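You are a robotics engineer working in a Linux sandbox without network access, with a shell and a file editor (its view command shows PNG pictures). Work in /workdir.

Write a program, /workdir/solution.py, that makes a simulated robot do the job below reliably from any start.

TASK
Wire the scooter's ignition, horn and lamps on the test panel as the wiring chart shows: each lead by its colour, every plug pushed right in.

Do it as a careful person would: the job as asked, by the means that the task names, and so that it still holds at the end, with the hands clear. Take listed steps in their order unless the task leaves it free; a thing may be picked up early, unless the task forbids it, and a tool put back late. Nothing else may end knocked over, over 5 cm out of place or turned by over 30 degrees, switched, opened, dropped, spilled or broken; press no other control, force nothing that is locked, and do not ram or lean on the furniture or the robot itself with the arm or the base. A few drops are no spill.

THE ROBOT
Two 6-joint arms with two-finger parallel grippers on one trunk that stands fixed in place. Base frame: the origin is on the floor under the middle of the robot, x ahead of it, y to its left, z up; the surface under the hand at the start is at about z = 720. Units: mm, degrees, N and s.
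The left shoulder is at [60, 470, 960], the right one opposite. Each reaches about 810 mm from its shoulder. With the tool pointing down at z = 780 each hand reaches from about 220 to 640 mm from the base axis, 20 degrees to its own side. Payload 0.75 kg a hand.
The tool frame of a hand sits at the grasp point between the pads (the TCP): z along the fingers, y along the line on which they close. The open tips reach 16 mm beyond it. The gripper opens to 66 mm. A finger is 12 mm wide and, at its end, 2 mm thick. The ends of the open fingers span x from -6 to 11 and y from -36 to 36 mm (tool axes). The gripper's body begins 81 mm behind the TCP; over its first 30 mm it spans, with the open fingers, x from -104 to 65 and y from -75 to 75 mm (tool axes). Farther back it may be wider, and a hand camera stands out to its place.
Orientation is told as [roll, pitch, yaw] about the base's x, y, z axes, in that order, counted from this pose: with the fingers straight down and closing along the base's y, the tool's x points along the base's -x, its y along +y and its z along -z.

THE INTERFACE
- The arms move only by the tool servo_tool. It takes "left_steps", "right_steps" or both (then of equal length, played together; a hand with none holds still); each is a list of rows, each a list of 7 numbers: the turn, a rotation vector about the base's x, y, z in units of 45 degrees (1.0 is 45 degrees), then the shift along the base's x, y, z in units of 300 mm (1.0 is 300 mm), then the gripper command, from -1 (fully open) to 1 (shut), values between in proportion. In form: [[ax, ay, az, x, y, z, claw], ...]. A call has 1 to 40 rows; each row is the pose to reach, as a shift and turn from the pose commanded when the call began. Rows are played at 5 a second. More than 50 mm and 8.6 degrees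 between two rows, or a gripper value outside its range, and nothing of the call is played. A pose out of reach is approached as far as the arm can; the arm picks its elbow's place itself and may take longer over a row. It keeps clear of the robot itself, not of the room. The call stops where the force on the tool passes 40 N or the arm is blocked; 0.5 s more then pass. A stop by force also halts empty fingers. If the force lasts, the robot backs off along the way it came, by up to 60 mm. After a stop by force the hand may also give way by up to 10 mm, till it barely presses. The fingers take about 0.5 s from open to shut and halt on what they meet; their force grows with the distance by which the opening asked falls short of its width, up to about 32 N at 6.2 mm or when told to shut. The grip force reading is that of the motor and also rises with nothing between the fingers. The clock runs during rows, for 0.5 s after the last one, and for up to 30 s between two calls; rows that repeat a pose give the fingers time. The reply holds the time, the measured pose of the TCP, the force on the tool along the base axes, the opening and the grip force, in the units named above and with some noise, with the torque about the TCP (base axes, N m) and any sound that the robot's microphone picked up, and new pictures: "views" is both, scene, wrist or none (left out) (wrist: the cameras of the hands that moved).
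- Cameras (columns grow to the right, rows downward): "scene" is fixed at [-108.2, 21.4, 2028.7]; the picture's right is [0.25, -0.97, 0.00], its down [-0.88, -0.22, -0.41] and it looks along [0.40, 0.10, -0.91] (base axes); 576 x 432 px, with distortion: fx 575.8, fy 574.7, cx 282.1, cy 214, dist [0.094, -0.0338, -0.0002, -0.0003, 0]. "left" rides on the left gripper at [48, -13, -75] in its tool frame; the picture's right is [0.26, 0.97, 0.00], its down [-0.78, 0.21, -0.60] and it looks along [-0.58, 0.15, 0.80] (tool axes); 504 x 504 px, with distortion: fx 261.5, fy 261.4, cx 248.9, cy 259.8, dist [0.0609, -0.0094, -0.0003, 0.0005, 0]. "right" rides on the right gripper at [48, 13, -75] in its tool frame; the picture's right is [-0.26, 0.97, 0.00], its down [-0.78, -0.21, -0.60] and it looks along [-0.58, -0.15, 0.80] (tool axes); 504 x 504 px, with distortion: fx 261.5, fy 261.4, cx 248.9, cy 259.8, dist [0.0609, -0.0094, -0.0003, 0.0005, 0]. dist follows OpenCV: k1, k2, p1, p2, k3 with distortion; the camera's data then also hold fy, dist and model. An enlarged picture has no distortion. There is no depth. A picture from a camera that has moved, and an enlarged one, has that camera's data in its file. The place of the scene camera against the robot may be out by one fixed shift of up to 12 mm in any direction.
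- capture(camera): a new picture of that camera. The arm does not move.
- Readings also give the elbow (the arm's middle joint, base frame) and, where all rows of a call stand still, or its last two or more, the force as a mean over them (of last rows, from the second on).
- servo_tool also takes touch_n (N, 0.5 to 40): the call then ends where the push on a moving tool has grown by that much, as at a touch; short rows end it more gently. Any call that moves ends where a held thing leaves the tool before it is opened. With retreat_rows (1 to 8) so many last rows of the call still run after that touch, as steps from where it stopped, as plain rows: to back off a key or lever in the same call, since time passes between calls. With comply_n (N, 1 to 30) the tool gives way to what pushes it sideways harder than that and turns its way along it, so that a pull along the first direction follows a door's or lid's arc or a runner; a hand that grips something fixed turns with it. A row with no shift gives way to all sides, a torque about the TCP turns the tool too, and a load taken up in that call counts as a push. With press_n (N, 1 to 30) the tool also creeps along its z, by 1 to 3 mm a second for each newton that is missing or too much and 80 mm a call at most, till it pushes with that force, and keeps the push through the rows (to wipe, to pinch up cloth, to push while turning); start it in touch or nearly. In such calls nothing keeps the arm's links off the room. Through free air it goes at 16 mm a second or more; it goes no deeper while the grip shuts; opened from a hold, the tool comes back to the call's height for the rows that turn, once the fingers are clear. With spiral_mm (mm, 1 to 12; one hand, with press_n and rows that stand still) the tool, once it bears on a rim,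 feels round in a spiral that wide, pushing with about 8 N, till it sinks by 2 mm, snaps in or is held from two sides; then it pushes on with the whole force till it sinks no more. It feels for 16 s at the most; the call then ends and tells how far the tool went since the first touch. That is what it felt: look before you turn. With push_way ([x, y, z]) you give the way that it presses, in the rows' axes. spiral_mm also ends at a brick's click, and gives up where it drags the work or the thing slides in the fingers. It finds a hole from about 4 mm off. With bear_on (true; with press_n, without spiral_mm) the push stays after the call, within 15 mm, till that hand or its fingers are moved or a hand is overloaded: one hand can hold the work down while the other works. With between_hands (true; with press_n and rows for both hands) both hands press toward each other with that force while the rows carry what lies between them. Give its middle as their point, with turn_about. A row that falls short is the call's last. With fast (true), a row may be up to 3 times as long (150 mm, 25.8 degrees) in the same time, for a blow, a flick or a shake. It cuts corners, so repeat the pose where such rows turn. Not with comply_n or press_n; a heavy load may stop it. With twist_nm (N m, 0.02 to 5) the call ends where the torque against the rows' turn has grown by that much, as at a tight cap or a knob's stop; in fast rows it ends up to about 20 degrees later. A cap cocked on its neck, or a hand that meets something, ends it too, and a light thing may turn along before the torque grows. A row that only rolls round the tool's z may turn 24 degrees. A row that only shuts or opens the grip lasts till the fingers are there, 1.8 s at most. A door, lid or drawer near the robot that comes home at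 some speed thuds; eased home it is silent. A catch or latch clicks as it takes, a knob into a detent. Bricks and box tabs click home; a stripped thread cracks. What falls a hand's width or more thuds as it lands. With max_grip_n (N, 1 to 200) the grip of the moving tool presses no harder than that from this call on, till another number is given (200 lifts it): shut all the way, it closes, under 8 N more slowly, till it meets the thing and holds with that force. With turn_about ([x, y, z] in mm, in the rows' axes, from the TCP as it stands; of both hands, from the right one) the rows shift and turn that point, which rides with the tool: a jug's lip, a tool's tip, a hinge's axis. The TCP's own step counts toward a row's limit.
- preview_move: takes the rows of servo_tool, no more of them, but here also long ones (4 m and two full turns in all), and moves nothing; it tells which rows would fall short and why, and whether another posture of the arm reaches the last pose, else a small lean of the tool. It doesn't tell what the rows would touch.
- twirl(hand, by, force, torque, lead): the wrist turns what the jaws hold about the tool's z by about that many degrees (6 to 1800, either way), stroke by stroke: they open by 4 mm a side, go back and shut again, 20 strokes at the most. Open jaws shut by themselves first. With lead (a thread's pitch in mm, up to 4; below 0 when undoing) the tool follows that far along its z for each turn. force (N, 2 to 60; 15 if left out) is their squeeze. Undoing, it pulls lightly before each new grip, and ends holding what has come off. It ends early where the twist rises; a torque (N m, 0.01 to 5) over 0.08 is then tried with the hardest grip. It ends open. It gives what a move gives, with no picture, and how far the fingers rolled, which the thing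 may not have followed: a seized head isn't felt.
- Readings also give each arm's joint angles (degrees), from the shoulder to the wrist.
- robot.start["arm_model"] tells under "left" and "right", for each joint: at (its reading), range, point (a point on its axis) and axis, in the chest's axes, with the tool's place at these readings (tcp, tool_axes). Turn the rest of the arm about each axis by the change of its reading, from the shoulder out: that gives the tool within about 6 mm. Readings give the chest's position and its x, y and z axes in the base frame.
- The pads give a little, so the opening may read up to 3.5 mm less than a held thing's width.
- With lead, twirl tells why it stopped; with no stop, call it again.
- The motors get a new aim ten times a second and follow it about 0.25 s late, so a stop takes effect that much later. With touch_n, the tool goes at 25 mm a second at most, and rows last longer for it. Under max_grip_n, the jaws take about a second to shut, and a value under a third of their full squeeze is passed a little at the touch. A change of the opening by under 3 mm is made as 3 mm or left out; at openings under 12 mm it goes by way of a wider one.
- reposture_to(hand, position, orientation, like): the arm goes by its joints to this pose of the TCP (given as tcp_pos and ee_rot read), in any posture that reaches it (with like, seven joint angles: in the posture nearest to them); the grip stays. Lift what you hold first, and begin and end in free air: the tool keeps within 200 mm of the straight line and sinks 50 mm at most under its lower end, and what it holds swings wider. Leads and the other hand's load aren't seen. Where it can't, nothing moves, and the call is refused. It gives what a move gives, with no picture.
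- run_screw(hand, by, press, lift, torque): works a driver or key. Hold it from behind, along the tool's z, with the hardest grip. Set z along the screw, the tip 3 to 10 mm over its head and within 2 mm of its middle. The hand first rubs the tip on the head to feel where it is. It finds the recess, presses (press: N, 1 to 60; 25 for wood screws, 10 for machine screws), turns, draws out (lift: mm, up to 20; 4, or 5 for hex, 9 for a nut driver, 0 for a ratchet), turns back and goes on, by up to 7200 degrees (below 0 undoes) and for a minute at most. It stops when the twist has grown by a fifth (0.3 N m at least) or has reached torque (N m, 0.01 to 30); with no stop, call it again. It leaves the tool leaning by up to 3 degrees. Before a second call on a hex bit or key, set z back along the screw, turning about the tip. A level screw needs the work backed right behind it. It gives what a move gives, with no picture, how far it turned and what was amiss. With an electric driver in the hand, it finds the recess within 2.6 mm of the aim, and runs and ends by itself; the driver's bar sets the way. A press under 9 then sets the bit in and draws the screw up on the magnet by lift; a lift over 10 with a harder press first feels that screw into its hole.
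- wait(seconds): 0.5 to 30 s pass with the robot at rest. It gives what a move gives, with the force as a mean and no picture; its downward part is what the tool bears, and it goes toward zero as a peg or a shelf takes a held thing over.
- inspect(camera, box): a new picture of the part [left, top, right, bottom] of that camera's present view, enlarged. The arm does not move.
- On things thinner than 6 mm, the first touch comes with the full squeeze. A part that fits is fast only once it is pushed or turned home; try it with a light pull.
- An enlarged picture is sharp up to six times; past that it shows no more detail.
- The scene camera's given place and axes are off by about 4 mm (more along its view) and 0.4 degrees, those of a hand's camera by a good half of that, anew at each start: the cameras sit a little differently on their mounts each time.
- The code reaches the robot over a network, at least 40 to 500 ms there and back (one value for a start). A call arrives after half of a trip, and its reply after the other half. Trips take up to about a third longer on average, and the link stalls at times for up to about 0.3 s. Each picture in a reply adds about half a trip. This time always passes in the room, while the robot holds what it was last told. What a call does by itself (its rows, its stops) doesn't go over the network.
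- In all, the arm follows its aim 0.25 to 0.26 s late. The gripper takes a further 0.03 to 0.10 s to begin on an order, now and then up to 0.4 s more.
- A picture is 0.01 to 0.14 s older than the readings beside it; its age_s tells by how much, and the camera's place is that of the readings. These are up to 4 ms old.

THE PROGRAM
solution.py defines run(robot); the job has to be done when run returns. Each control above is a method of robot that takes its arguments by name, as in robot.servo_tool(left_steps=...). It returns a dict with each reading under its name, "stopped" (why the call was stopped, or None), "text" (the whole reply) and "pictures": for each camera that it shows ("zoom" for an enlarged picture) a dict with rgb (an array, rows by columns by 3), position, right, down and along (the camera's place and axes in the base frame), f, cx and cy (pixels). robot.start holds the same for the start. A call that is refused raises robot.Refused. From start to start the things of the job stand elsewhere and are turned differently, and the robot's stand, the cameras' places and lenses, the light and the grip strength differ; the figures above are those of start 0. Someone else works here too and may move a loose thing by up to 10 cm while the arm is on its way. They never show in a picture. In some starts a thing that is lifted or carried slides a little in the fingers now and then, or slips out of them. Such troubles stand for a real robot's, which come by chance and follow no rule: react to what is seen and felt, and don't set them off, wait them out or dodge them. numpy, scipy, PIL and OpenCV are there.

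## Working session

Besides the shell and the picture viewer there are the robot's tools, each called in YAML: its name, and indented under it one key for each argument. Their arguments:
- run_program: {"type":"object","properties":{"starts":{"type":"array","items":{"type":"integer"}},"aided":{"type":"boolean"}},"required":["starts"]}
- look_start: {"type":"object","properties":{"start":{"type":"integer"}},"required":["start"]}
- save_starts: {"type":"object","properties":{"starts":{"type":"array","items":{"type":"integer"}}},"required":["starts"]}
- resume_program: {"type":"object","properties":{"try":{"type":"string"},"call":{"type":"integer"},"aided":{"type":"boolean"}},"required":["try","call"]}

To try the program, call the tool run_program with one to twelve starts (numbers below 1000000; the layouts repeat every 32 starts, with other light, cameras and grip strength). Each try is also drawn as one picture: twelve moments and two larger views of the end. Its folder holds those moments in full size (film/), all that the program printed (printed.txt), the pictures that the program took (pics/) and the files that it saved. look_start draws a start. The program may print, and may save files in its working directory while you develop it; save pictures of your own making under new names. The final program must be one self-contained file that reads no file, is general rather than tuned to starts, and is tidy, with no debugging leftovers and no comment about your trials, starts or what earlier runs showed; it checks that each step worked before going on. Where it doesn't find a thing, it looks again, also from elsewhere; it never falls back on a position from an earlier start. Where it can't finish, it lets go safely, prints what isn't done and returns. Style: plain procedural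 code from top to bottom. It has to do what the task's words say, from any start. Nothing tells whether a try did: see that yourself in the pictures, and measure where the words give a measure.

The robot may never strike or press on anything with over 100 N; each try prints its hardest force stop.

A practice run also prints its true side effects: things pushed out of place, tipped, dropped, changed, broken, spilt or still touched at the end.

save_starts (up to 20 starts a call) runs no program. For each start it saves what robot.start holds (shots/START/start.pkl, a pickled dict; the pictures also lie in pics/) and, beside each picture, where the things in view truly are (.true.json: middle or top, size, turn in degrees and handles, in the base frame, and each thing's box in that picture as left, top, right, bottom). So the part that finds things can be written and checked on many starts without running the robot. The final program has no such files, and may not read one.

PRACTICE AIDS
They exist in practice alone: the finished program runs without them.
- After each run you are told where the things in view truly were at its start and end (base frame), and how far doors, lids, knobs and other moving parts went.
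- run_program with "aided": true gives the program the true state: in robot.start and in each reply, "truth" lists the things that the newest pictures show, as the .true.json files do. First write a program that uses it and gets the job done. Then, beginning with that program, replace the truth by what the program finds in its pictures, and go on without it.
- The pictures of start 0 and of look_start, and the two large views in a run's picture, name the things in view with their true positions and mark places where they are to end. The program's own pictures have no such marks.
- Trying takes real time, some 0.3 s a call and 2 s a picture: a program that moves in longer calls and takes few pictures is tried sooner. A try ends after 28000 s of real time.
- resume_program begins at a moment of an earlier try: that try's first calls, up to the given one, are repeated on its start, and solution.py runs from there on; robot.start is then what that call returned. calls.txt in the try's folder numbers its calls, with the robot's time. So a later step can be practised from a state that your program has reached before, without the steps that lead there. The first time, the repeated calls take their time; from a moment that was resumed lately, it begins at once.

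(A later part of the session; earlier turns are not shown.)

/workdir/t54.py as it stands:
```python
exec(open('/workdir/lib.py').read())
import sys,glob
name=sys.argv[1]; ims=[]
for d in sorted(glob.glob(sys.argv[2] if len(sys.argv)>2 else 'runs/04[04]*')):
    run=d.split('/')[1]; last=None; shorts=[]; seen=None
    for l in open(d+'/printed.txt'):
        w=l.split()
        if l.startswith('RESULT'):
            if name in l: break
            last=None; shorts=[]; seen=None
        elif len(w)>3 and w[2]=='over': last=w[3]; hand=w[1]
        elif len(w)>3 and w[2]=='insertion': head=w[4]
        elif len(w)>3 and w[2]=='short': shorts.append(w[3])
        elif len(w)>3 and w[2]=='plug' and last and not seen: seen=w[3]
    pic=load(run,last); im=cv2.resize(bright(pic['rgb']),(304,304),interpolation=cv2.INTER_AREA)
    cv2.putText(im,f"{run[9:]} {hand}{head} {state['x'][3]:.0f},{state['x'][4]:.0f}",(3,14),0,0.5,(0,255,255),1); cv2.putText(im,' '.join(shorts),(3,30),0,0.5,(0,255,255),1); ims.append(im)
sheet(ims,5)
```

run_program:
  starts: [425,433,431,419,438,439,441,442,443,444,445,447]

```text
start 425: the program ran to its end; ended at 1223 s after 726 calls; force stops 0; side effects: none; picture: runs/045_start425/film.png
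truly, at the start (base frame, mm): red lead middle [570.0, 427.0, 735.0]; red plug middle [547.0, 343.0, 739.0], turned 1.0 degrees; red plug middle [595.0, 343.0, 739.0], turned 1.0 degrees; yellow lead middle [480.0, 426.0, 735.0]; yellow plug middle [457.0, 342.0, 739.0], turned 1.0 degrees; yellow plug middle [505.0, 343.0, 739.0], turned 1.0 degrees; white lead middle [389.0, 425.0, 735.0]; white plug middle [367.0, 341.0, 739.0], turned 1.0 degrees; white plug middle [415.0, 342.0, 739.0], turned 1.0 degrees; green lead middle [576.0, -241.0, 735.0]; green plug middle [551.0, -158.0, 739.0], turned 1.0 degrees; green plug middle [599.0, -158.0, 739.0], turned 1.0 degrees; blue lead middle [486.0, -242.0, 735.0]; blue plug middle [461.0, -159.0, 739.0], turned 1.0 degrees; blue plug middle [509.0, -158.0, 739.0], turned 1.0 degrees; purple lead middle [395.0, -243.0, 735.0]
truly, at the end (base frame, mm): red lead middle [528.0, 211.0, 828.0]; red plug middle [484.0, 252.0, 779.0], turned -163.0 degrees; red plug middle [485.0, 152.0, 779.0], turned -121.0 degrees; yellow lead middle [463.0, 234.0, 851.0]; yellow plug middle [417.0, 205.0, 779.0], turned -175.0 degrees; yellow plug middle [485.0, 212.0, 779.0], turned -154.0 degrees; white lead middle [480.0, 162.0, 806.0]; white plug middle [417.0, 165.0, 778.0], turned 104.0 degrees; white plug middle [486.0, 112.0, 779.0], turned -155.0 degrees; green lead middle [452.0, 59.0, 793.0]; green plug middle [486.0, 40.0, 779.0], turned 22.0 degrees; green plug middle [418.0, 125.0, 779.0], turned -162.0 degrees; blue lead middle [481.0, 25.0, 810.0]; blue plug middle [418.0, 84.0, 779.0], turned 180.0 degrees; blue plug middle [487.0, -50.0, 779.0], turned -21.0 degrees; purple lead middle [461.0, 14.0, 834.0]

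start 433: the program ran to its end; ended at 938 s after 597 calls; force stops 0; side effects: none; picture: runs/045_start433/film.png
truly, at the start (base frame, mm): red lead middle [575.0, 382.0, 735.0]; red plug middle [552.0, 298.0, 739.0], turned 0.0 degrees; red plug middle [600.0, 298.0, 739.0], turned 0.0 degrees; yellow lead middle [486.0, 381.0, 735.0]; yellow plug middle [462.0, 297.0, 739.0], turned 0.0 degrees; yellow plug middle [510.0, 298.0, 739.0], turned 0.0 degrees; white lead middle [395.0, 381.0, 735.0]; white plug middle [372.0, 297.0, 739.0], turned 0.0 degrees; white plug middle [420.0, 297.0, 739.0], turned 0.0 degrees; green lead middle [578.0, -287.0, 735.0]; green plug middle [553.0, -203.0, 739.0], turned 0.0 degrees; green plug middle [601.0, -203.0, 739.0], turned 0.0 degrees; blue lead middle [488.0, -287.0, 735.0]; blue plug middle [463.0, -204.0, 739.0], turned 0.0 degrees; blue plug middle [511.0, -203.0, 739.0], turned 0.0 degrees; purple lead middle [397.0, -288.0, 735.0]
truly, at the end (base frame, mm): red lead middle [532.0, 166.0, 833.0]; red plug middle [490.0, 208.0, 779.0], turned -167.0 degrees; red plug middle [491.0, 109.0, 779.0], turned -140.0 degrees; yellow lead middle [468.0, 190.0, 852.0]; yellow plug middle [422.0, 161.0, 779.0], turned -174.0 degrees; yellow plug middle [490.0, 168.0, 779.0], turned -161.0 degrees; white lead middle [485.0, 115.0, 805.0]; white plug middle [423.0, 121.0, 779.0], turned 94.0 degrees; white plug middle [491.0, 69.0, 779.0], turned -160.0 degrees; green lead middle [458.0, 16.0, 793.0]; green plug middle [491.0, -3.0, 779.0], turned 19.0 degrees; green plug middle [423.0, 81.0, 779.0], turned -166.0 degrees; blue lead middle [488.0, -17.0, 808.0]; blue plug middle [423.0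, 41.0, 779.0], turned 159.0 degrees; blue plug middle [491.0, -93.0, 779.0], turned 13.0 degrees; purple lead middle [464.0, -33.0, 838.0]

start 431: the program ran to its end; ended at 1153 s after 613 calls; force stops 0; side effects: none; picture: runs/045_start431/film.png
truly, at the start (base frame, mm): red lead middle [534.0, 442.0, 735.0]; red plug middle [508.0, 359.0, 739.0], turned -1.0 degrees; red plug middle [556.0, 358.0, 739.0], turned -1.0 degrees; yellow lead middle [444.0, 443.0, 735.0]; yellow plug middle [418.0, 360.0, 739.0], turned -1.0 degrees; yellow plug middle [466.0, 359.0, 739.0], turned -1.0 degrees; white lead middle [353.0, 445.0, 735.0]; white plug middle [328.0, 362.0, 739.0], turned -1.0 degrees; white plug middle [376.0, 361.0, 739.0], turned -1.0 degrees; green lead middle [522.0, -226.0, 735.0]; green plug middle [498.0, -142.0, 739.0], turned -1.0 degrees; green plug middle [546.0, -143.0, 739.0], turned -1.0 degrees; blue lead middle [432.0, -225.0, 735.0]; blue plug middle [408.0, -141.0, 739.0], turned -1.0 degrees; blue plug middle [456.0, -142.0, 739.0], turned -1.0 degrees; purple lead middle [341.0, -223.0, 735.0]
truly, at the end (base frame, mm): red lead middle [486.0, 231.0, 829.0]; red plug middle [445.0, 272.0, 779.0], turned -160.0 degrees; red plug middle [443.0, 172.0, 779.0], turned -118.0 degrees; yellow lead middle [423.0, 254.0, 851.0]; yellow plug middle [376.0, 226.0, 779.0], turned -155.0 degrees; yellow plug middle [444.0, 232.0, 779.0], turned -161.0 degrees; white lead middle [437.0, 180.0, 805.0]; white plug middle [375.0, 186.0, 779.0], turned 102.0 degrees; white plug middle [442.0, 132.0, 779.0], turned -151.0 degrees; green lead middle [412.0, 83.0, 788.0]; green plug middle [441.0, 60.0, 779.0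], turned 28.0 degrees; green plug middle [375.0, 146.0, 779.0], turned -140.0 degrees; blue lead middle [434.0, 47.0, 830.0]; blue plug middle [374.0, 106.0, 779.0], turned -127.0 degrees; blue plug middle [440.0, -30.0, 779.0], turned 21.0 degrees; purple lead middle [417.0, 32.0, 814.0]

start 419: the program ran to its end; ended at 1303 s after 680 calls; force stops 0; side effects: none; picture: runs/045_start419/film.png
truly, at the start (base frame, mm): red lead middle [483.0, 416.0, 735.0]; red plug middle [459.0, 332.0, 739.0], turned 0.0 degrees; red plug middle [507.0, 332.0, 739.0], turned 0.0 degrees; yellow lead middle [394.0, 416.0, 735.0]; yellow plug middle [369.0, 333.0, 739.0], turned 0.0 degrees; yellow plug middle [417.0, 332.0, 739.0], turned 0.0 degrees; white lead middle [303.0, 417.0, 735.0]; white plug middle [279.0, 333.0, 739.0], turned 0.0 degrees; white plug middle [327.0, 333.0, 739.0], turned 0.0 degrees; green lead middle [479.0, -253.0, 735.0]; green plug middle [455.0, -169.0, 739.0], turned 0.0 degrees; green plug middle [503.0, -169.0, 739.0], turned 0.0 degrees; blue lead middle [389.0, -252.0, 735.0]; blue plug middle [365.0, -168.0, 739.0], turned 0.0 degrees; blue plug middle [413.0, -169.0, 739.0], turned 0.0 degrees; purple lead middle [298.0, -252.0, 735.0]
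truly, at the end (base frame, mm): red lead middle [432.0, 203.0, 839.0]; red plug middle [395.0, 242.0, 779.0], turned -162.0 degrees; red plug middle [395.0, 142.0, 779.0], turned -125.0 degrees; yellow lead middle [370.0, 223.0, 854.0]; yellow plug middle [327.0, 196.0, 779.0], turned -117.0 degrees; yellow plug middle [395.0, 202.0, 779.0], turned -157.0 degrees; white lead middle [364.0, 136.0, 788.0]; white plug middle [327.0, 156.0, 779.0], turned 136.0 degrees; white plug middle [394.0, 102.0, 779.0], turned -146.0 degrees; green lead middle [393.0, 77.0, 797.0]; green plug middle [394.0, 30.0, 779.0], turned 22.0 degrees; green plug middle [326.0, 116.0, 778.0], turned -156.0 degrees; blue lead middle [389.0, 18.0, 827.0]; blue plug middle [326.0, 76.0, 779.0], turned -114.0 degrees; blue plug middle [393.0, -60.0, 779.0], turned 17.0 degrees; purple lead middle [355.0, 14.0, 796.0]

start 438: the program ran to its end; ended at 987 s after 585 calls; force stops 0; side effects: none; picture: runs/045_start438/film.png
truly, at the start (base frame, mm): red lead middle [524.0, 462.0, 735.0]; red plug middle [500.0, 378.0, 739.0], turned 0.0 degrees; red plug middle [548.0, 378.0, 739.0], turned 0.0 degrees; yellow lead middle [435.0, 462.0, 735.0]; yellow plug middle [410.0, 379.0, 739.0], turned 0.0 degrees; yellow plug middle [458.0, 379.0, 739.0], turned 0.0 degrees; white lead middle [344.0, 463.0, 735.0]; white plug middle [320.0, 379.0, 739.0], turned 0.0 degrees; white plug middle [368.0, 379.0, 739.0], turned 0.0 degrees; green lead middle [521.0, -206.0, 735.0]; green plug middle [496.0, -123.0, 739.0], turned 0.0 degrees; green plug middle [544.0, -123.0, 739.0], turned 0.0 degrees; blue lead middle [431.0, -206.0, 735.0]; blue plug middle [406.0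, -122.0, 739.0], turned 0.0 degrees; blue plug middle [454.0, -122.0, 739.0], turned 0.0 degrees; purple lead middle [340.0, -206.0, 735.0]
truly, at the end (base frame, mm): red lead middle [476.0, 252.0, 835.0]; red plug middle [437.0, 289.0, 779.0], turned -153.0 degrees; red plug middle [437.0, 190.0, 779.0], turned -115.0 degrees; yellow lead middle [416.0, 273.0, 850.0]; yellow plug middle [369.0, 243.0, 779.0], turned -165.0 degrees; yellow plug middle [437.0, 249.0, 779.0], turned -158.0 degrees; white lead middle [422.0, 199.0, 801.0]; white plug middle [369.0, 203.0, 779.0], turned 85.0 degrees; white plug middle [436.0, 150.0, 779.0], turned -147.0 degrees; purple plug middle [368.0, 13.0, 779.0], turned 91.0 degrees; old engine middle [636.0, -606.0, 852.0], turned -90.0 degrees; test panel middle [436.0, 128.0, 761.0], turned -90.0 degrees; wiring board middle [407.0, 128.0, 729.0], turned -90.0 degrees

start 439: the program ran to its end; ended at 1155 s after 722 calls; force stops 0; side effects: none; picture: runs/045_start439/film.png
truly, at the start (base frame, mm): red lead middle [473.0, 497.0, 735.0]; red plug middle [449.0, 414.0, 739.0], turned 0.0 degrees; red plug middle [497.0, 414.0, 739.0], turned 0.0 degrees; yellow lead middle [383.0, 497.0, 735.0]; yellow plug middle [359.0, 413.0, 739.0], turned 0.0 degrees; yellow plug middle [407.0, 414.0, 739.0], turned 0.0 degrees; white lead middle [292.0, 497.0, 735.0]; white plug middle [269.0, 413.0, 739.0], turned 0.0 degrees; white plug middle [317.0, 413.0, 739.0], turned 0.0 degrees; green lead middle [474.0, -171.0, 735.0]; green plug middle [449.0, -87.0, 739.0], turned 0.0 degrees; green plug middle [497.0, -87.0, 739.0], turned 0.0 degrees; blue lead middle [383.0, -171.0, 735.0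]; blue plug middle [359.0, -88.0, 739.0], turned 0.0 degrees; blue plug middle [407.0, -87.0, 739.0], turned 0.0 degrees; purple lead middle [293.0, -171.0, 735.0]
truly, at the end (base frame, mm): red lead middle [420.0, 279.0, 803.0]; red plug middle [387.0, 325.0, 779.0], turned 100.0 degrees; red plug middle [387.0, 225.0, 779.0], turned 50.0 degrees; yellow lead middle [366.0, 307.0, 852.0]; yellow plug middle [319.0, 278.0, 779.0], turned -149.0 degrees; yellow plug middle [387.0, 285.0, 779.0], turned -164.0 degrees; white lead middle [384.0, 245.0, 826.0]; white plug middle [319.0, 238.0, 778.0], turned -120.0 degrees; white plug middle [387.0, 185.0, 778.0], turned -157.0 degrees; green lead middle [360.0, 140.0, 787.0]; green plug middle [387.0, 113.0, 779.0], turned 34.0 degrees; green plug middle [319.0, 198.0, 778.0], turned -107.0 degrees; blue lead middle [385.0, 104.0, 814.0]; blue plug middle [319.0, 158.0, 778.0], turned -151.0 degrees; blue plug middle [388.0, 23.0, 779.0], turned 35.0 degrees; purple lead middle [294.0, 95.0, 789.0]

start 441: the program ran to its end; ended at 1127 s after 710 calls; force stops 0; side effects: none; picture: runs/045_start441/film.png
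truly, at the start (base frame, mm): red lead middle [520.0, 401.0, 735.0]; red plug middle [496.0, 317.0, 739.0], turned 0.0 degrees; red plug middle [544.0, 318.0, 739.0], turned 0.0 degrees; yellow lead middle [430.0, 401.0, 735.0]; yellow plug middle [406.0, 317.0, 739.0], turned 0.0 degrees; yellow plug middle [454.0, 317.0, 739.0], turned 0.0 degrees; white lead middle [339.0, 400.0, 735.0]; white plug middle [316.0, 316.0, 739.0], turned 0.0 degrees; white plug middle [364.0, 317.0, 739.0], turned 0.0 degrees; green lead middle [523.0, -267.0, 735.0]; green plug middle [498.0, -184.0, 739.0], turned 0.0 degrees; green plug middle [546.0, -183.0, 739.0], turned 0.0 degrees; blue lead middle [433.0, -268.0, 735.0]; blue plug middle [408.0, -184.0, 739.0], turned 0.0 degrees; blue plug middle [456.0, -184.0, 739.0], turned 0.0 degrees; purple lead middle [342.0, -268.0, 735.0]
truly, at the end (base frame, mm): red lead middle [472.0, 189.0, 837.0]; red plug middle [434.0, 227.0, 779.0], turned -160.0 degrees; red plug middle [434.0, 127.0, 779.0], turned -121.0 degrees; yellow lead middle [412.0, 209.0, 851.0]; yellow plug middle [366.0, 180.0, 779.0], turned -167.0 degrees; yellow plug middle [434.0, 187.0, 779.0], turned -155.0 degrees; white lead middle [417.0, 137.0, 796.0]; white plug middle [366.0, 140.0, 779.0], turned 100.0 degrees; white plug middle [434.0, 87.0, 779.0], turned -152.0 degrees; green lead middle [402.0, 34.0, 794.0]; green plug middle [434.0, 15.0, 779.0], turned 30.0 degrees; green plug middle [366.0, 100.0, 779.0], turned -180.0 degrees; blue lead middle [432.0, 5.0, 821.0]; blue plug middle [366.0, 60.0, 779.0], turned -166.0 degrees; blue plug middle [435.0, -75.0, 779.0], turned 24.0 degrees; purple lead middle [412.0, -9.0, 823.0]

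start 442: the program ran to its end; ended at 1367 s after 639 calls; force stops 0; side effects: none; picture: runs/045_start442/film.png
truly, at the start (base frame, mm): red lead middle [525.0, 462.0, 735.0]; red plug middle [502.0, 378.0, 739.0], turned 0.0 degrees; red plug middle [550.0, 379.0, 739.0], turned 0.0 degrees; yellow lead middle [436.0, 461.0, 735.0]; yellow plug middle [412.0, 378.0, 739.0], turned 0.0 degrees; yellow plug middle [460.0, 378.0, 739.0], turned 0.0 degrees; white lead middle [345.0, 461.0, 735.0]; white plug middle [322.0, 377.0, 739.0], turned 0.0 degrees; white plug middle [370.0, 377.0, 739.0], turned 0.0 degrees; green lead middle [530.0, -206.0, 735.0]; green plug middle [505.0, -123.0, 739.0], turned 0.0 degrees; green plug middle [553.0, -122.0, 739.0], turned 0.0 degrees; blue lead middle [440.0, -207.0, 735.0]; blue plug middle [415.0, -123.0, 739.0], turned 0.0 degrees; blue plug middle [463.0, -123.0, 739.0], turned 0.0 degrees; purple lead middle [349.0, -208.0, 735.0]
truly, at the end (base frame, mm): red lead middle [482.0, 253.0, 828.0]; red plug middle [441.0, 290.0, 779.0], turned -155.0 degrees; red plug middle [442.0, 190.0, 779.0], turned -114.0 degrees; yellow lead middle [419.0, 272.0, 851.0]; yellow plug middle [373.0, 242.0, 779.0], turned -159.0 degrees; yellow plug middle [441.0, 250.0, 779.0], turned -151.0 degrees; white lead middle [443.0, 202.0, 826.0]; white plug middle [373.0, 202.0, 779.0], turned 165.0 degrees; white plug middle [442.0, 150.0, 778.0], turned -158.0 degrees; green lead middle [413.0, 101.0, 789.0]; green plug middle [442.0, 78.0, 779.0], turned 30.0 degrees; green plug middle [374.0, 162.0, 779.0], turned -135.0 degrees; blue lead middle [441.0, 67.0, 811.0]; blue plug middle [374.0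, 122.0, 779.0], turned 171.0 degrees; blue plug middle [443.0, -12.0, 779.0], turned 26.0 degrees; purple lead middle [418.0, 59.0, 810.0]

start 443: the program ran to its end; ended at 2532 s after 1368 calls; force stops 4, the hardest at 50 N; side effects: none; picture: runs/045_start443/film.png
truly, at the start (base frame, mm): red lead middle [571.0, 416.0, 735.0]; red plug middle [548.0, 332.0, 739.0], turned 1.0 degrees; red plug middle [596.0, 332.0, 739.0], turned 1.0 degrees; yellow lead middle [481.0, 414.0, 735.0]; yellow plug middle [458.0, 330.0, 739.0], turned 1.0 degrees; yellow plug middle [506.0, 331.0, 739.0], turned 1.0 degrees; white lead middle [390.0, 413.0, 735.0]; white plug middle [368.0, 328.0, 739.0], turned 1.0 degrees; white plug middle [416.0, 329.0, 739.0], turned 1.0 degrees; green lead middle [582.0, -252.0, 735.0]; green plug middle [556.0, -169.0, 739.0], turned 1.0 degrees; green plug middle [604.0, -169.0, 739.0], turned 1.0 degrees; blue lead middle [492.0, -254.0, 735.0]; blue plug middle [466.0, -171.0, 739.0], turned 1.0 degrees; blue plug middle [514.0, -170.0, 739.0], turned 1.0 degrees; purple lead middle [401.0, -256.0, 735.0]
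truly, at the end (base frame, mm): red lead middle [493.0, 216.0, 806.0]; red plug middle [444.0, 261.0, 779.0], turned 176.0 degrees; red plug middle [436.0, 161.0, 779.0], turned -120.0 degrees; yellow lead middle [421.0, 244.0, 852.0]; yellow plug middle [373.0, 220.0, 779.0], turned -169.0 degrees; yellow plug middle [441.0, 221.0, 779.0], turned -165.0 degrees; white lead middle [437.0, 172.0, 812.0]; white plug middle [369.0, 180.0, 779.0], turned 121.0 degrees; white plug middle [432.0, 122.0, 779.0], turned -168.0 degrees; green lead middle [399.0, 68.0, 816.0]; green plug middle [426.0, 50.0, 779.0], turned 71.0 degrees; green plug middle [366.0, 140.0, 779.0], turned -43.0 degrees; blue lead middle [416.0, 37.0, 832.0]; blue plug middle [362.0, 100.0, 779.0], turned -124.0 degrees; blue plug middle [419.0, -40.0, 779.0], turned 17.0 degrees; purple lead middle [342.0, 45.0, 786.0]

start 444: the program ran to its end; ended at 1631 s after 957 calls; force stops 0; side effects: none; picture: runs/045_start444/film.png
truly, at the start (base frame, mm): red lead middle [577.0, 420.0, 735.0]; red plug middle [553.0, 336.0, 739.0], turned 1.0 degrees; red plug middle [601.0, 336.0, 739.0], turned 0.0 degrees; yellow lead middle [487.0, 419.0, 735.0]; yellow plug middle [463.0, 335.0, 739.0], turned 1.0 degrees; yellow plug middle [511.0, 336.0, 739.0], turned 0.0 degrees; white lead middle [396.0, 418.0, 735.0]; white plug middle [373.0, 335.0, 739.0], turned 1.0 degrees; white plug middle [421.0, 335.0, 739.0], turned 0.0 degrees; green lead middle [582.0, -248.0, 735.0]; green plug middle [556.0, -165.0, 739.0], turned 1.0 degrees; green plug middle [604.0, -165.0, 739.0], turned 0.0 degrees; blue lead middle [492.0, -249.0, 735.0]; blue plug middle [466.0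, -166.0, 739.0], turned 1.0 degrees; blue plug middle [514.0, -165.0, 739.0], turned 0.0 degrees; purple lead middle [401.0, -250.0, 735.0]
truly, at the end (base frame, mm): red lead middle [531.0, 206.0, 830.0]; red plug middle [490.0, 245.0, 778.0], turned -164.0 degrees; red plug middle [491.0, 145.0, 779.0], turned -122.0 degrees; yellow lead middle [469.0, 227.0, 851.0]; yellow plug middle [422.0, 197.0, 779.0], turned -164.0 degrees; yellow plug middle [490.0, 205.0, 779.0], turned -159.0 degrees; white lead middle [461.0, 146.0, 789.0]; white plug middle [423.0, 157.0, 779.0], turned 99.0 degrees; white plug middle [491.0, 105.0, 779.0], turned -149.0 degrees; green lead middle [450.0, 44.0, 796.0]; green plug middle [492.0, 33.0, 779.0], turned 46.0 degrees; green plug middle [423.0, 117.0, 779.0], turned 29.0 degrees; blue lead middle [486.0, 21.0, 807.0]; blue plug middle [423.0, 77.0, 779.0], turned -148.0 degrees; blue plug middle [492.0, -57.0, 779.0], turned 14.0 degrees; purple lead middle [467.0, 6.0, 833.0]

start 445: the program ran to its end; ended at 931 s after 580 calls; force stops 0; side effects: none; picture: runs/045_start445/film.png
truly, at the start (base frame, mm): red lead middle [523.0, 451.0, 735.0]; red plug middle [500.0, 367.0, 739.0], turned 1.0 degrees; red plug middle [548.0, 368.0, 739.0], turned 1.0 degrees; yellow lead middle [433.0, 450.0, 735.0]; yellow plug middle [410.0, 366.0, 739.0], turned 1.0 degrees; yellow plug middle [458.0, 367.0, 739.0], turned 1.0 degrees; white lead middle [342.0, 449.0, 735.0]; white plug middle [368.0, 366.0, 739.0], turned 1.0 degrees; green lead middle [531.0, -217.0, 735.0]; green plug middle [505.0, -133.0, 739.0], turned 1.0 degrees; green plug middle [553.0, -133.0, 739.0], turned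 1.0 degrees; blue lead middle [441.0, -218.0, 735.0]; blue plug middle [415.0, -135.0, 739.0], turned 1.0 degrees; blue plug middle [463.0, -134.0, 739.0], turned 1.0 degrees; purple lead middle [350.0, -219.0, 735.0]; purple plug middle [325.0, -136.0, 739.0], turned 1.0 degrees
truly, at the end (base frame, mm): red lead middle [478.0, 241.0, 835.0]; red plug middle [439.0, 278.0, 779.0], turned -158.0 degrees; red plug middle [440.0, 178.0, 779.0], turned -115.0 degrees; yellow lead middle [418.0, 261.0, 850.0]; yellow plug middle [371.0, 230.0, 779.0], turned -169.0 degrees; yellow plug middle [439.0, 238.0, 779.0], turned -157.0 degrees; white lead middle [422.0, 186.0, 796.0]; white plug middle [372.0, 190.0, 779.0], turned 92.0 degrees; white plug middle [440.0, 138.0, 779.0], turned -147.0 degrees; green lead middle [410.0, 89.0, 788.0]; green plug middle [441.0, 66.0, 779.0], turned 21.0 degrees; green plug middle [372.0, 150.0, 779.0], turned -142.0 degrees; blue lead middle [439.0, 54.0, 813.0]; blue plug middle [373.0, 110.0, 779.0], turned 173.0 degrees; blue plug middle [442.0, -24.0, 779.0], turned 23.0 degrees; purple lead middle [418.0, 41.0, 830.0]

start 447: the program ran to its end; ended at 1005 s after 623 calls; force stops 0; side effects: none; picture: runs/045_start447/film.png
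truly, at the start (base frame, mm): red lead middle [581.0, 420.0, 735.0]; red plug middle [558.0, 336.0, 739.0], turned 0.0 degrees; red plug middle [606.0, 336.0, 739.0], turned 0.0 degrees; yellow lead middle [492.0, 419.0, 735.0]; yellow plug middle [468.0, 335.0, 739.0], turned 0.0 degrees; yellow plug middle [516.0, 336.0, 739.0], turned 0.0 degrees; white lead middle [401.0, 419.0, 735.0]; white plug middle [378.0, 335.0, 739.0], turned 0.0 degrees; white plug middle [426.0, 335.0, 739.0], turned 0.0 degrees; green lead middle [585.0, -249.0, 735.0]; green plug middle [559.0, -165.0, 739.0], turned 0.0 degrees; green plug middle [607.0, -165.0, 739.0], turned 0.0 degrees; blue lead middle [495.0, -249.0, 735.0]; blue plug middle [469.0, -166.0, 739.0], turned 0.0 degrees; blue plug middle [517.0, -165.0, 739.0], turned 0.0 degrees; purple lead middle [404.0, -250.0, 735.0]
truly, at the end (base frame, mm): red lead middle [533.0, 209.0, 838.0]; red plug middle [495.0, 247.0, 779.0], turned -158.0 degrees; red plug middle [496.0, 147.0, 779.0], turned -119.0 degrees; yellow lead middle [473.0, 230.0, 851.0]; yellow plug middle [427.0, 200.0, 779.0], turned -171.0 degrees; yellow plug middle [495.0, 207.0, 779.0], turned -160.0 degrees; white lead middle [479.0, 156.0, 799.0]; white plug middle [428.0, 160.0, 779.0], turned 76.0 degrees; white plug middle [496.0, 107.0, 779.0], turned -151.0 degrees; green lead middle [464.0, 55.0, 793.0]; green plug middle [496.0, 35.0, 779.0], turned 28.0 degrees; green plug middle [428.0, 120.0, 779.0], turned -156.0 degrees; blue lead middle [494.0, 23.0, 817.0]; blue plug middle [428.0, 80.0, 779.0], turned 178.0 degrees; blue plug middle [497.0, -55.0, 779.0], turned 17.0 degrees; purple lead middle [470.0, 7.0, 836.0]
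```

```bash
cd /workdir; for d in runs/045_*; do echo "== $d"; grep -E "RESULT|STOP  |SHORT|FLIPPED|LOST|START OVER|Not done|unseen| panel | rest | tow " $d/printed.txt | grep -vE "RESULT.* True (-0\.[0-9]+|0\.0[0-9])$" | cut -c1-170; done
```

```text
== runs/045_start419
RESULT green HORN HORN True 0.92
 777.6 l rest  11.51 ([-150.0 40.0 -28.5], 134.20) | -76 25 41 q -75 67 58 61 113 -135 g 12.7
 798.3 l panel p119 39 [0.0 -0.1 -0.3 402.2 79.4 767.9] | -112 52 144 q -58 15 99 5 67 2 g 65.8
1295.7 l unseen  () | -61 137 185 q -44 -1 114 5 55 3 g 65.5
== runs/045_start425
 179.5 l panel p043 43 [-0.1 -0.0 0.1 486.9 90.8 767.4] | -113 54 143 q -44 24 85 -4 75 1 g 66.0
 874.5 r rest  4.49 ([-150.0 -240.0 -28.5], -61.36) | -8 -143 46 q 58 45 97 -116 42 141 g 12.6
 901.1 l panel p136 37 [-0.1 -0.0 0.1 485.2 89.9 767.3] | -114 56 135 q -44 23 88 -4 71 1 g 66.0
1218.6 l unseen  () | -65 133 179 q -33 9 101 -5 58 2 g 66.0
== runs/045_start431
1146.1 l unseen  () | -64 133 182 q -35 1 112 0 53 1 g 65.6
== runs/045_start433
 932.3 l unseen  () | -188 400 270 q -8 -21 115 4 87 -2 g 65.9
== runs/045_start438
 982.6 l unseen  () | -66 134 184 q -32 -3 115 -3 53 -1 g 65.6
== runs/045_start439
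 217.5 l rest  12.49 ([-150.0 40.0 -28.5], -156.06) | 109 224 10 q -15 30 107 16 34 132 g 12.8
 238.4 l panel p054 38 [0.0 -0.0 -0.4 387.6 159.6 768.3] | -110 53 143 q -48 3 116 -1 63 1 g 65.7
RESULT white SWITCH STOP True 0.34
1038.0 r SHORT  [-145.8 -129.9 22.2] | -147 -136 159 q 66 61 17 14 118 3 g 24.1
1049.3 r rest  7.77 ([-90.0 -245.0 -28.5], -81.56) | -156 -126 12 q 67 61 45 13 87 -1 g 12.6
1070.9 l panel p176 32 [0.0 -0.1 -0.5 387.6 159.6 768.3] | -113 56 140 q -49 3 117 1 62 -1 g 66.0
1150.6 l unseen  () | -72 -101 182 q -64 23 80 16 74 -75 g 66.0
== runs/045_start441
RESULT green HORN HORN True 1.63
 695.9 l rest  11.92 ([-150.0 80.0 -28.5], 124.27) | -130 31 15 q -57 42 81 3 72 -18 g 12.3
 712.0 l panel p122 37 [-0.1 -0.1 0.4 439.0 68.1 768.6] | -111 50 144 q -53 20 91 0 69 -2 g 66.1
1122.0 l unseen  () | -64 137 183 q -41 4 107 0 55 -1 g 65.8
== runs/045_start442
1357.9 l unseen  () | -64 134 184 q -34 -3 116 0 50 2 g 65.9
== runs/045_start443
RESULT green HORN HORN True 1.59
 844.0 l STOP  [-1.3 1.3 0.2] stopped in row 21 (left hand): the held thing left the tool; the commanded pose is now the measured  | -90 70 141 q -46 21 91 7 60 -71 g 0.0
 849.7 l panel p119 34 [0.1 -0.0 1.7 493.2 84.4 767.8] | -114 52 138 q -47 26 84 1 72 -1 g 65.9
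 919.2 l panel p130 33 [0.1 -0.0 1.7 493.0 84.4 767.9] | -112 52 146 q -47 25 83 0 73 -3 g 65.9
 939.6 l rest  11.30 ([-150.0 40.0 -28.5], 149.20) | -72 35 51 q -57 42 78 34 68 -111 g 12.9
 961.3 l panel p137 34 [0.1 -0.0 1.7 493.0 84.4 767.9] | -113 53 141 q -47 25 84 1 71 -2 g 65.5
1032.6 l panel p148 33 [0.1 -0.0 1.7 492.9 84.4 767.9] | -113 53 147 q -47 25 83 0 74 -3 g 65.9
1054.4 l rest  11.89 ([-150.0 -40.0 -28.5], -168.79) | -70 34 48 q -51 41 76 17 66 -104 g 12.9
1073.0 l panel p155 34 [0.1 -0.0 1.7 492.9 84.4 767.9] | -114 50 145 q -47 25 83 0 73 -1 g 65.5
1147.8 l panel p166 34 [0.1 0.0 1.7 492.8 84.4 767.9] | -112 51 147 q -47 26 82 0 74 -3 g 65.9
1169.2 l rest  16.18 ([-150.0 80.0 -28.5], 124.27) | -72 41 48 q -51 40 79 18 63 -102 g 12.5
RESULT green SWITCH HORN False None
1191.3 l panel p174 35 [0.1 0.0 1.7 492.9 84.4 767.9] | -111 56 141 q -47 25 85 1 71 -2 g 65.5
1191.3 l START OVER  2.11 | -111 56 141 q -47 25 85 1 71 -2 g 65.5
1215.8 l STOP  [-11.2 2.9 3.9] stopped in row 4 (left hand): the arm was blocked (hand on something outside); the commanded pose is | 43 45 1 q -24 71 34 -38 85 82 g 24.6
1218.3 l LOST  | 43 45 1 q -24 71 34 -38 85 82 g 24.6
1220.1 l STOP  [-7.6 5.0 4.4] stopped in row 4 (left hand): the force on the tool passed its limit at 40 N (the readings are from  | 40 50 1 q -24 71 34 -36 86 77 g 25.4
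1220.1 l SHORT  [-172.4 361.3 259.5] | 40 50 1 q -24 71 34 -36 86 77 g 25.4
1221.8 l STOP  [-4.3 -2.9 -8.7] stopped in row 5 (left hand): the force on the tool passed its limit at 40 N (the readings are from  | 41 53 7 q -24 71 32 -35 88 69 g 28.
1221.8 l SHORT  [-172.4 361.3 259.5] | 41 53 7 q -24 71 32 -35 88 69 g 28.9
1224.5 l SHORT  [-172.4 361.3 259.5] | 37 53 151 q -24 67 12 -38 108 58 g 31.6
1315.5 l STOP  [-0.1 -1.8 -0.2] stopped in row 12 (left hand): the arm was blocked (hand on something outside); the commanded pose i | -23 -54 54 q -53 39 93 89 15 -78 g 
1318.1 l STOP  [1.7 -2.1 -0.5] stopped in row 10 (left hand): the force on the tool passed its limit at 50 N (the readings are from | -29 -46 52 q -51 39 86 23 23 -4 g 31
1322.1 l LOST  | -38 -41 68 q -35 43 83 -64 47 101 g 31.6
1329.1 l panel p195 24 [0.1 0.0 -3.1 450.8 89.1 767.9] | -73 39 150 q -48 24 83 2 72 -2 g 65.5
RESULT green HORN HORN True 1.21
1509.4 l STOP  [-0.9 0.9 -1.4] stopped in row 21 (left hand): the held thing left the tool; the commanded pose is now the measured  | -83 78 149 q -48 19 92 9 70 -86 g 0.
1515.5 l panel p212 35 [0.1 0.0 -3.1 450.8 89.1 768.0] | -114 52 140 q -50 19 94 1 68 3 g 65.9
1585.5 l panel p223 35 [0.1 0.0 -3.1 450.7 89.1 768.0] | -113 51 147 q -50 19 92 0 70 2 g 65.9
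1607.1 l rest  10.15 ([-150.0 -120.0 -28.5], -140.13) | -70 38 48 q -54 35 89 19 59 -106 g 12.5
1625.8 l panel p230 36 [0.1 0.0 -3.1 450.7 89.1 768.0] | -112 49 150 q -49 19 91 -1 71 4 g 65.5
1721.7 l panel p241 36 [0.1 0.0 -3.1 450.6 89.1 768.0] | -115 51 145 q -50 19 93 0 69 2 g 65.9
1741.6 l rest  18.14 ([-150.0 -120.0 -28.5], -140.13) | -69 38 49 q -54 35 88 18 60 -106 g 12.5
1760.2 l panel p248 37 [0.1 0.0 -3.1 450.6 89.1 768.0] | -113 49 151 q -49 20 91 -1 72 4 g 65.9
1844.6 l panel p259 35 [0.1 0.0 -3.1 450.6 89.1 768.0] | -114 50 147 q -50 19 92 0 70 2 g 65.9
1866.7 l rest  18.47 ([-150.0 -40.0 -28.5], -168.79) | -71 42 48 q -54 35 88 18 61 -111 g 12.5
RESULT green SWITCH HORN False None
1886.7 l panel p267 36 [0.1 0.0 -3.1 450.6 89.1 768.0] | -115 52 144 q -50 19 94 0 69 3 g 65.5
1886.7 l START OVER  2.05 | -115 52 144 q -50 19 94 0 69 3 g 65.5
1903.2 l STOP  [-1.2 1.7 1.2] stopped in row 4 (left hand): the force on the tool passed its limit at 50 N (the readings are from  | -6 -32 43 q -60 68 31 36 95 -61 g 37.
1905.8 l LOST  | -11 -26 50 q -60 70 27 37 101 -68 g 32.8
1980.7 l STOP  [1.1 -1.1 1.0] stopped in row 4 (left hand): the held thing left the tool; the commanded pose is now the measured o | -31 -25 44 q -60 35 105 96 30 -125 g 
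1980.7 l SHORT  [-38.7 -31.7 294.9] | -31 -25 44 q -60 35 105 96 30 -125 g 0.0
1988.3 l panel p281 38 [0.1 0.0 -4.2 433.7 103.1 768.0] | -100 43 129 q -50 19 96 1 67 4 g 65.9
2034.8 l rest  4.25 ([-150.0 0.0 -28.5], 92.94) | -148 -43 10 q -62 36 93 2 51 -104 g 12.5
2057.2 l panel p296 36 [0.1 0.0 -4.2 433.9 103.1 768.0] | -112 48 148 q -51 14 99 3 66 2 g 65.5
2526.7 l unseen  () | -70 -8 187 q -57 22 82 16 72 -69 g 65.5
== runs/045_start444
RESULT green HORN HORN True 1.63
 785.5 l panel p124 32 [0.0 0.0 -0.0 489.8 79.5 767.6] | -113 49 146 q -46 25 82 -3 75 -2 g 66.1
 852.2 l panel p135 32 [0.0 0.0 -0.0 489.6 79.4 767.6] | -113 53 148 q -45 24 83 -2 74 -1 g 66.1
 869.0 l rest  8.01 ([-150.0 80.0 -28.5], 124.27) | -71 37 50 q -50 39 79 15 64 -100 g 12.5
 888.1 l panel p142 29 [0.0 0.0 -0.0 489.5 79.3 767.6] | -113 53 140 q -46 24 85 -1 71 -1 g 65.5
 919.7 l rest  11.27 ([-150.0 -0.0 -28.5], 146.68) | -89 21 51 q -69 68 80 100 105 -147 g 12.5
 940.5 l panel p152 32 [0.0 0.0 -0.1 489.5 79.4 767.6] | -115 50 143 q -46 24 85 -2 72 0 g 66.1
 971.2 l rest  11.66 ([-150.0 -80.0 -28.5], -153.76) | -81 30 37 q -69 61 86 91 92 -149 g 12.8
 990.0 l panel p162 35 [0.0 0.0 -0.1 489.4 79.4 767.6] | -114 51 150 q -45 25 82 -3 75 0 g 65.8
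1282.5 l rest  12.95 ([-150.0 -40.0 -28.5], 131.49) | -130 -38 12 q -55 41 83 2 47 -20 g 12.5
1298.5 l panel p195 34 [0.0 0.0 -0.1 489.0 78.4 767.6] | -109 49 152 q -46 24 83 -2 73 0 g 65.5
1314.5 l rest  19.02 ([-150.0 -120.0 -28.5], 157.46) | -152 -40 11 q -57 41 82 1 53 -20 g 12.8
1326.4 l SHORT  [-113.2 52.7 144.0] | -147 -126 154 q -60 61 15 -1 103 -39 g 25.8
1331.7 l panel p202 35 [0.0 0.0 -0.1 488.9 78.4 767.6] | -116 54 137 q -46 24 86 -2 72 -1 g 65.8
1361.2 l rest  21.44 ([-150.0 -40.0 -28.5], 131.49) | -162 -115 12 q -67 51 64 17 59 -74 g 12.5
1376.2 l panel p209 34 [0.1 0.0 -0.1 489.0 78.3 767.6] | -113 51 146 q -46 24 84 -2 72 -1 g 65.5
1625.4 l unseen  () | -64 134 183 q -34 10 99 -2 57 0 g 65.5
== runs/045_start445
 926.3 l unseen  () | -69 -105 181 q -60 40 51 12 86 -71 g 65.7
== runs/045_start447
1000.6 l unseen  () | -66 133 182 q -34 10 99 -2 56 -4 g 65.6
```

View /workdir/runs/045_start443/film.png

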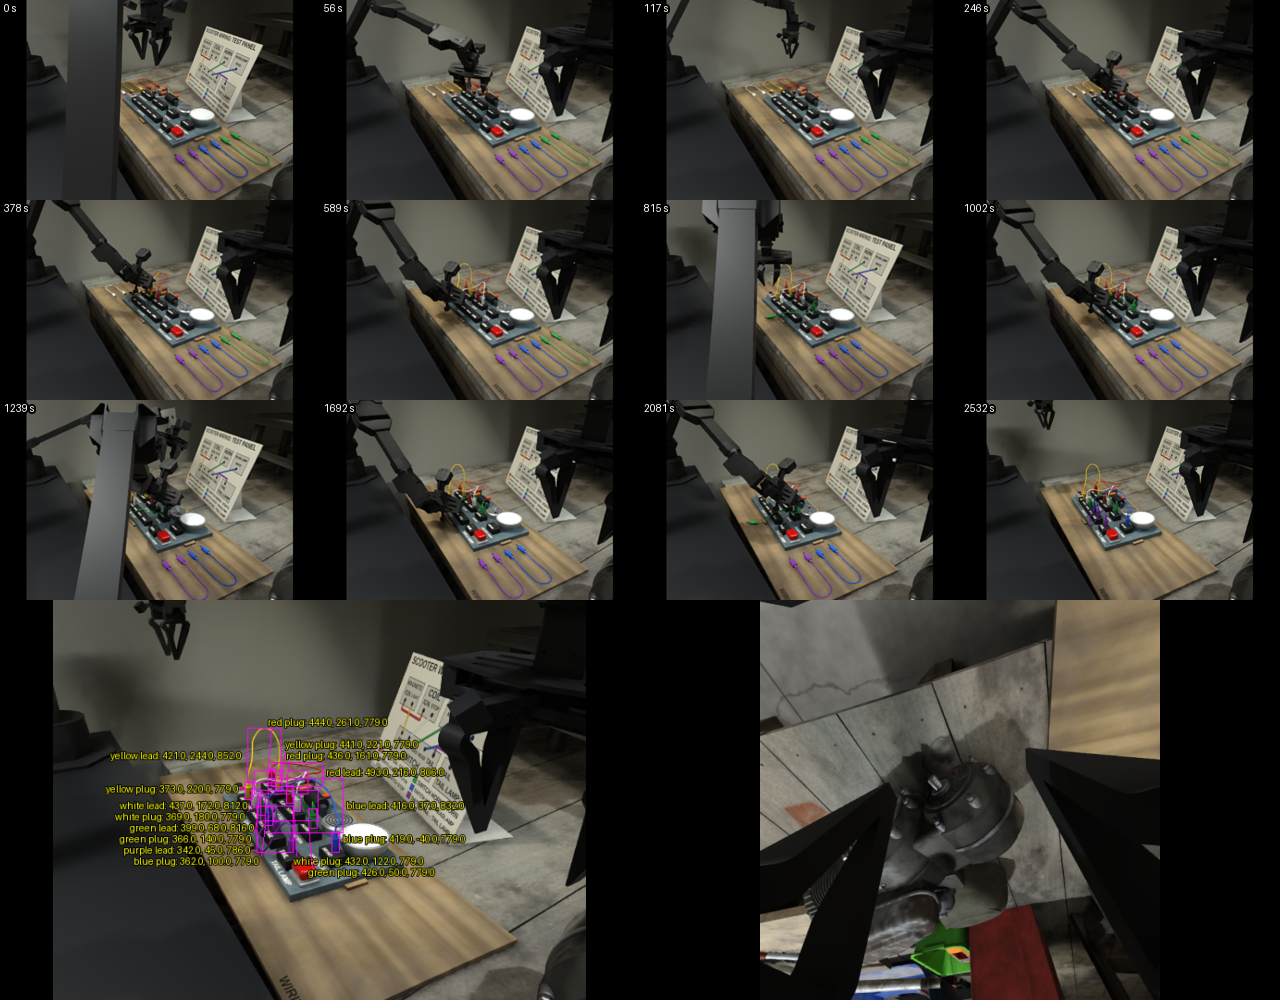

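```bash
cd /workdir && sed -i 's/if name in l: break/if name in l: break/' t54.py && python3 t54.py "HORN HORN" 'runs/045*' && python3 - <<'E'
import cv2
im=cv2.imread('/workdir/tmp/m.png'); print(im.shape)
E
awk '/RESULT green HORN HORN/,/RESULT green SWITCH HORN/' runs/045_start444/printed.txt | grep -vE " plug | overlook " | cut -c1-200 | head -70
```

```text
(912, 1520, 3)
RESULT green HORN HORN True 1.63
 694.6 l scene p113 | -181 356 269 q -6 -20 115 -2 86 -9 g 25.5
dumped HORN_HORN at 694.6
 702.3 l options  ((1.22, left)) | -181 356 269 q -6 -20 115 -2 86 -9 g 25.5
 708.5 l grasp  1.22 (32, 56, -7, 0) [-132.7 34.7 -25.1] 137.61 | -181 356 269 q -6 -20 115 -2 86 -9 g 25.5
 719.6 l down  [-0.0 -0.0 0.3 0.3 -1.1 0.8] | -132 29 -14 q -51 49 74 2 72 -14 g 31.6
 722.8 l held p118 0.76 0.97 True [1.4 0.0 12.6] 56.61 | -132 29 18 q -51 45 74 2 76 -14 g 12.5
 722.8 l wave  ([-83.4 79.5 131.5], 38.66) | -132 29 18 q -51 45 74 2 76 -14 g 12.5
 729.6 l wave  ([-51.4 47.5 70.0], 38.66) | -84 72 141 q -44 19 95 5 56 -79 g 12.5
 731.5 l wave  ([-67.0 35.0 50.0], 38.66) | -55 57 81 q -42 29 90 4 50 -78 g 12.5
 733.4 l insertion  0.02 25 | -65 35 65 q -46 38 76 6 66 -90 g 12.5
 736.7 l held p119 0.39 9.27 False [1.4 0.0 12.6] 56.61 | -74 30 57 q -64 43 89 63 67 -127 g 12.5
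 738.7 l over p120 9 | -74 35 45 q -64 45 89 63 68 -129 g 12.5
 738.7 l held p121 0.46 21.54 False [1.4 0.0 12.6] 56.61 | -74 35 45 q -64 45 89 63 68 -129 g 12.5
 747.6 l enter  [-0.9 -0.2 2.2] [0.5 0.6 2.9] [1.6 -1.2 0.6] [1.6 -0.2 -1.6] | -75 31 33 q -64 47 87 63 68 -129 g 12.8
 761.7 l pushed  B 3 [-1.2 -0.1 -8.8] 4  9 [-1.5 -0.8 -12.9] 10  13 [-0.5 -0.9 -13.0] 13  17 [-0.4 -0.9 -13.1] 18  20 [-0.6 -0.8 -13.3] 21  22 [-0.8 -0.5 -13.9] 22  | -76 30 21 q -64 48 87 64 67 -129 
 762.9 l held p122 0.39 11.16 False [1.4 0.0 12.6] 56.61 | -77 30 21 q -64 48 87 64 67 -128 g 12.8
 766.5 l short  None | -87 25 36 q -65 46 87 62 69 -127 g 25.8
 776.8 l withdraw  32.00 | -82 25 63 q -65 44 86 61 71 -126 g 26.1
 785.5 l panel p124 32 [0.0 0.0 -0.0 489.8 79.5 767.6] | -113 49 146 q -46 25 82 -3 75 -2 g 66.1
 788.1 l options  ((7.33, left)) | -100 6 157 q -48 32 69 -1 80 -1 g 66.1
 788.1 l grasp  7.33 (32, 56, 0, 0) [-64.3 31.4 6.7] -153.31 | -100 6 157 q -48 32 69 -1 80 -1 g 66.1
 801.8 l down  [0.4 0.1 -0.3 -2.5 0.9 -3.2] | -54 38 18 q -31 56 58 -31 85 -55 g 32.2
 805.0 l held p129 0.84 0.89 True [3.7 -0.1 14.4] 55.78 | -64 35 39 q -32 54 59 -31 87 -56 g 12.8
 805.0 l wave  ([-83.4 79.5 131.5], 38.66) | -64 35 39 q -32 54 59 -31 87 -56 g 12.8
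 809.2 l wave  ([-51.4 47.5 70.0], 38.66) | -84 77 148 q -42 17 95 2 56 -74 g 12.2
 811.1 l wave  ([-67.0 35.0 50.0], 18.66) | -52 57 83 q -42 29 90 4 50 -76 g 12.2
 813.0 l insertion  0.01 25 | -64 35 65 q -46 40 73 6 70 -72 g 12.2
 816.1 l held p130 0.40 2.87 False [3.7 -0.1 14.4] 55.78 | -74 31 63 q -63 42 89 62 67 -125 g 12.2
 818.1 l over p131 12 | -75 33 47 q -64 44 89 62 68 -127 g 12.2
 818.1 l held p132 0.33 9.08 False [3.7 -0.1 14.4] 55.78 | -75 33 47 q -64 44 89 62 68 -127 g 12.2
 823.8 l enter  [-0.2 -0.5 5.1] [-0.5 -0.5 4.1] [-0.8 -0.1 -1.5] [-0.5 0.1 -1.9] | -77 31 36 q -64 46 88 62 68 -127 g 12.2
 828.4 l pushed  B 3 [-1.1 0.5 -10.2] 1  9 [-1.9 0.1 -16.2] 6  | -77 31 21 q -64 48 86 62 68 -127 g 12.2
 829.5 l held p133 0.34 7.38 False [3.7 -0.1 14.4] 55.78 | -76 30 23 q -64 48 86 62 68 -127 g 12.2
 832.9 l short  None | -86 25 36 q -65 47 86 60 70 -126 g 26.4
 843.5 l withdraw  32.00 | -83 27 65 q -65 43 86 59 72 -124 g 26.1
 852.2 l panel p135 32 [0.0 0.0 -0.0 489.6 79.4 767.6] | -113 53 148 q -45 24 83 -2 74 -1 g 66.1
 854.6 l options  ((14.34, left)) | -100 8 154 q -48 32 69 -2 80 0 g 66.1
 854.6 l grasp  14.34 (21, 105, 0, 2.90) [-68.2 39.0 4.5] -138.18 | -100 8 154 q -48 32 69 -2 80 0 g 66.1
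 865.8 l down  [0.36 0.18 0.01 0.27 -0.18 0.32] | -72 36 23 q -50 42 80 16 60 -102 g 21.2
 869.0 l held p140 0.67 0.54 True [0.6 0.0 16.3] 105.03 | -71 37 50 q -50 39 79 15 64 -100 g 12.5
 869.0 l rest  8.01 ([-150.0 80.0 -28.5], 124.27) | -71 37 50 q -50 39 79 15 64 -100 g 12.5
 875.7 l held p141 0.72 0.19 True [0.5 0.1 16.4] 104.88 | -151 82 16 q -45 24 117 -11 27 16 g 12.5
 888.1 l panel p142 29 [0.0 0.0 -0.0 489.5 79.3 767.6] | -113 53 140 q -46 24 85 -1 71 -1 g 65.5
 890.7 l options  ((5.44, left)) | -145 71 150 q -47 17 94 -2 70 0 g 65.5
 890.7 l grasp  5.44 (32, 61, -7, 0) [-145.9 73.9 -26.8] 145.14 | -145 71 150 q -47 17 94 -2 70 0 g 65.5
 899.7 l down  [-0.02 0.12 -0.23 -0.53 0.62 -0.24] | -141 70 -16 q -48 46 81 0 73 -18 g 31.6
 902.9 l held p147 0.78 1.45 True [2.7 0.0 12.9] 61.11 | -141 69 12 q -48 43 82 0 75 -18 g 12.5
 902.9 l wave  ([-83.4 79.5 131.5], 38.66) | -141 69 12 q -48 43 82 0 75 -18 g 12.5
 909.2 l wave  ([-51.4 47.5 70.0], 38.66) | -88 74 143 q -45 15 101 10 49 -80 g 12.5
 911.1 l wave  ([-67.0 35.0 50.0], 18.66) | -52 58 84 q -44 26 96 11 41 -83 g 12.5
 913.1 l insertion  0.10 20 | -66 36 63 q -47 36 81 11 60 -74 g 12.5
 916.4 l held p148 0.78 5.27 True [2.6 -0.0 14.7] 106.83 | -73 31 60 q -64 42 94 71 66 -131 g 12.5
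 919.7 l over p149 0 | -89 21 51 q -69 68 80 100 105 -147 g 12.5
 919.7 l held p150 0.76 0.07 True [2.6 -0.0 14.6] 107.07 | -89 21 51 q -69 68 80 100 105 -147 g 12.5
 919.7 l insertion  inf 0 | -89 21 51 q -69 68 80 100 105 -147 g 12.5
 919.7 l rest  11.27 ([-150.0 -0.0 -28.5], 146.68) | -89 21 51 q -69 68 80 100 105 -147 g 12.5
 927.8 l held p151 0.67 0.31 False [2.6 -0.0 14.6] 107.07 | -145 11 -9 q -55 35 102 11 31 -36 g 12.5
 940.5 l panel p152 32 [0.0 0.0 -0.1 489.5 79.4 767.6] | -115 50 143 q -46 24 85 -2 72 0 g 66.1
 943.2 l options  ((5.51, left)) | -148 -9 149 q -54 28 76 -1 76 -1 g 66.1
 943.2 l grasp  5.51 (32, 61, -7, 0) [-156.9 12.4 -26.9] -166.86 | -148 -9 149 q -54 28 76 -1 76 -1 g 66.1
 953.6 l down  [0.03 0.11 0.32 0.18 0.10 -0.49] | -151 13 -15 q -47 49 75 -16 72 -57 g 31.9
 956.9 l held p157 0.83 0.98 True [2.3 0.0 13.1] 61.47 | -153 14 11 q -47 46 76 -15 74 -58 g 12.8
 956.9 l wave  ([-83.4 79.5 131.5], 38.66) | -153 14 11 q -47 46 76 -15 74 -58 g 12.8
 961.0 l wave  ([-51.4 47.5 70.0], 38.66) | -86 80 145 q -44 14 102 9 47 -80 g 12.8
 963.0 l wave  ([-67.0 35.0 50.0], 38.66) | -55 52 80 q -44 27 95 11 42 -81 g 12.8
 964.9 l insertion  0.10 20 | -66 35 64 q -48 36 82 12 59 -92 g 12.8
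 968.1 l held p158 0.73 3.28 True [2.2 -0.0 14.6] 93.00 | -75 31 59 q -65 42 94 71 66 -131 g 12.8
 971.2 l over p159 0 | -81 30 37 q -69 61 86 91 92 -149 g 12.8
 971.2 l held p160 0.77 0.09 True [2.1 0.0 14.6] 93.20 | -81 30 37 q -69 61 86 91 92 -149 g 12.8
```

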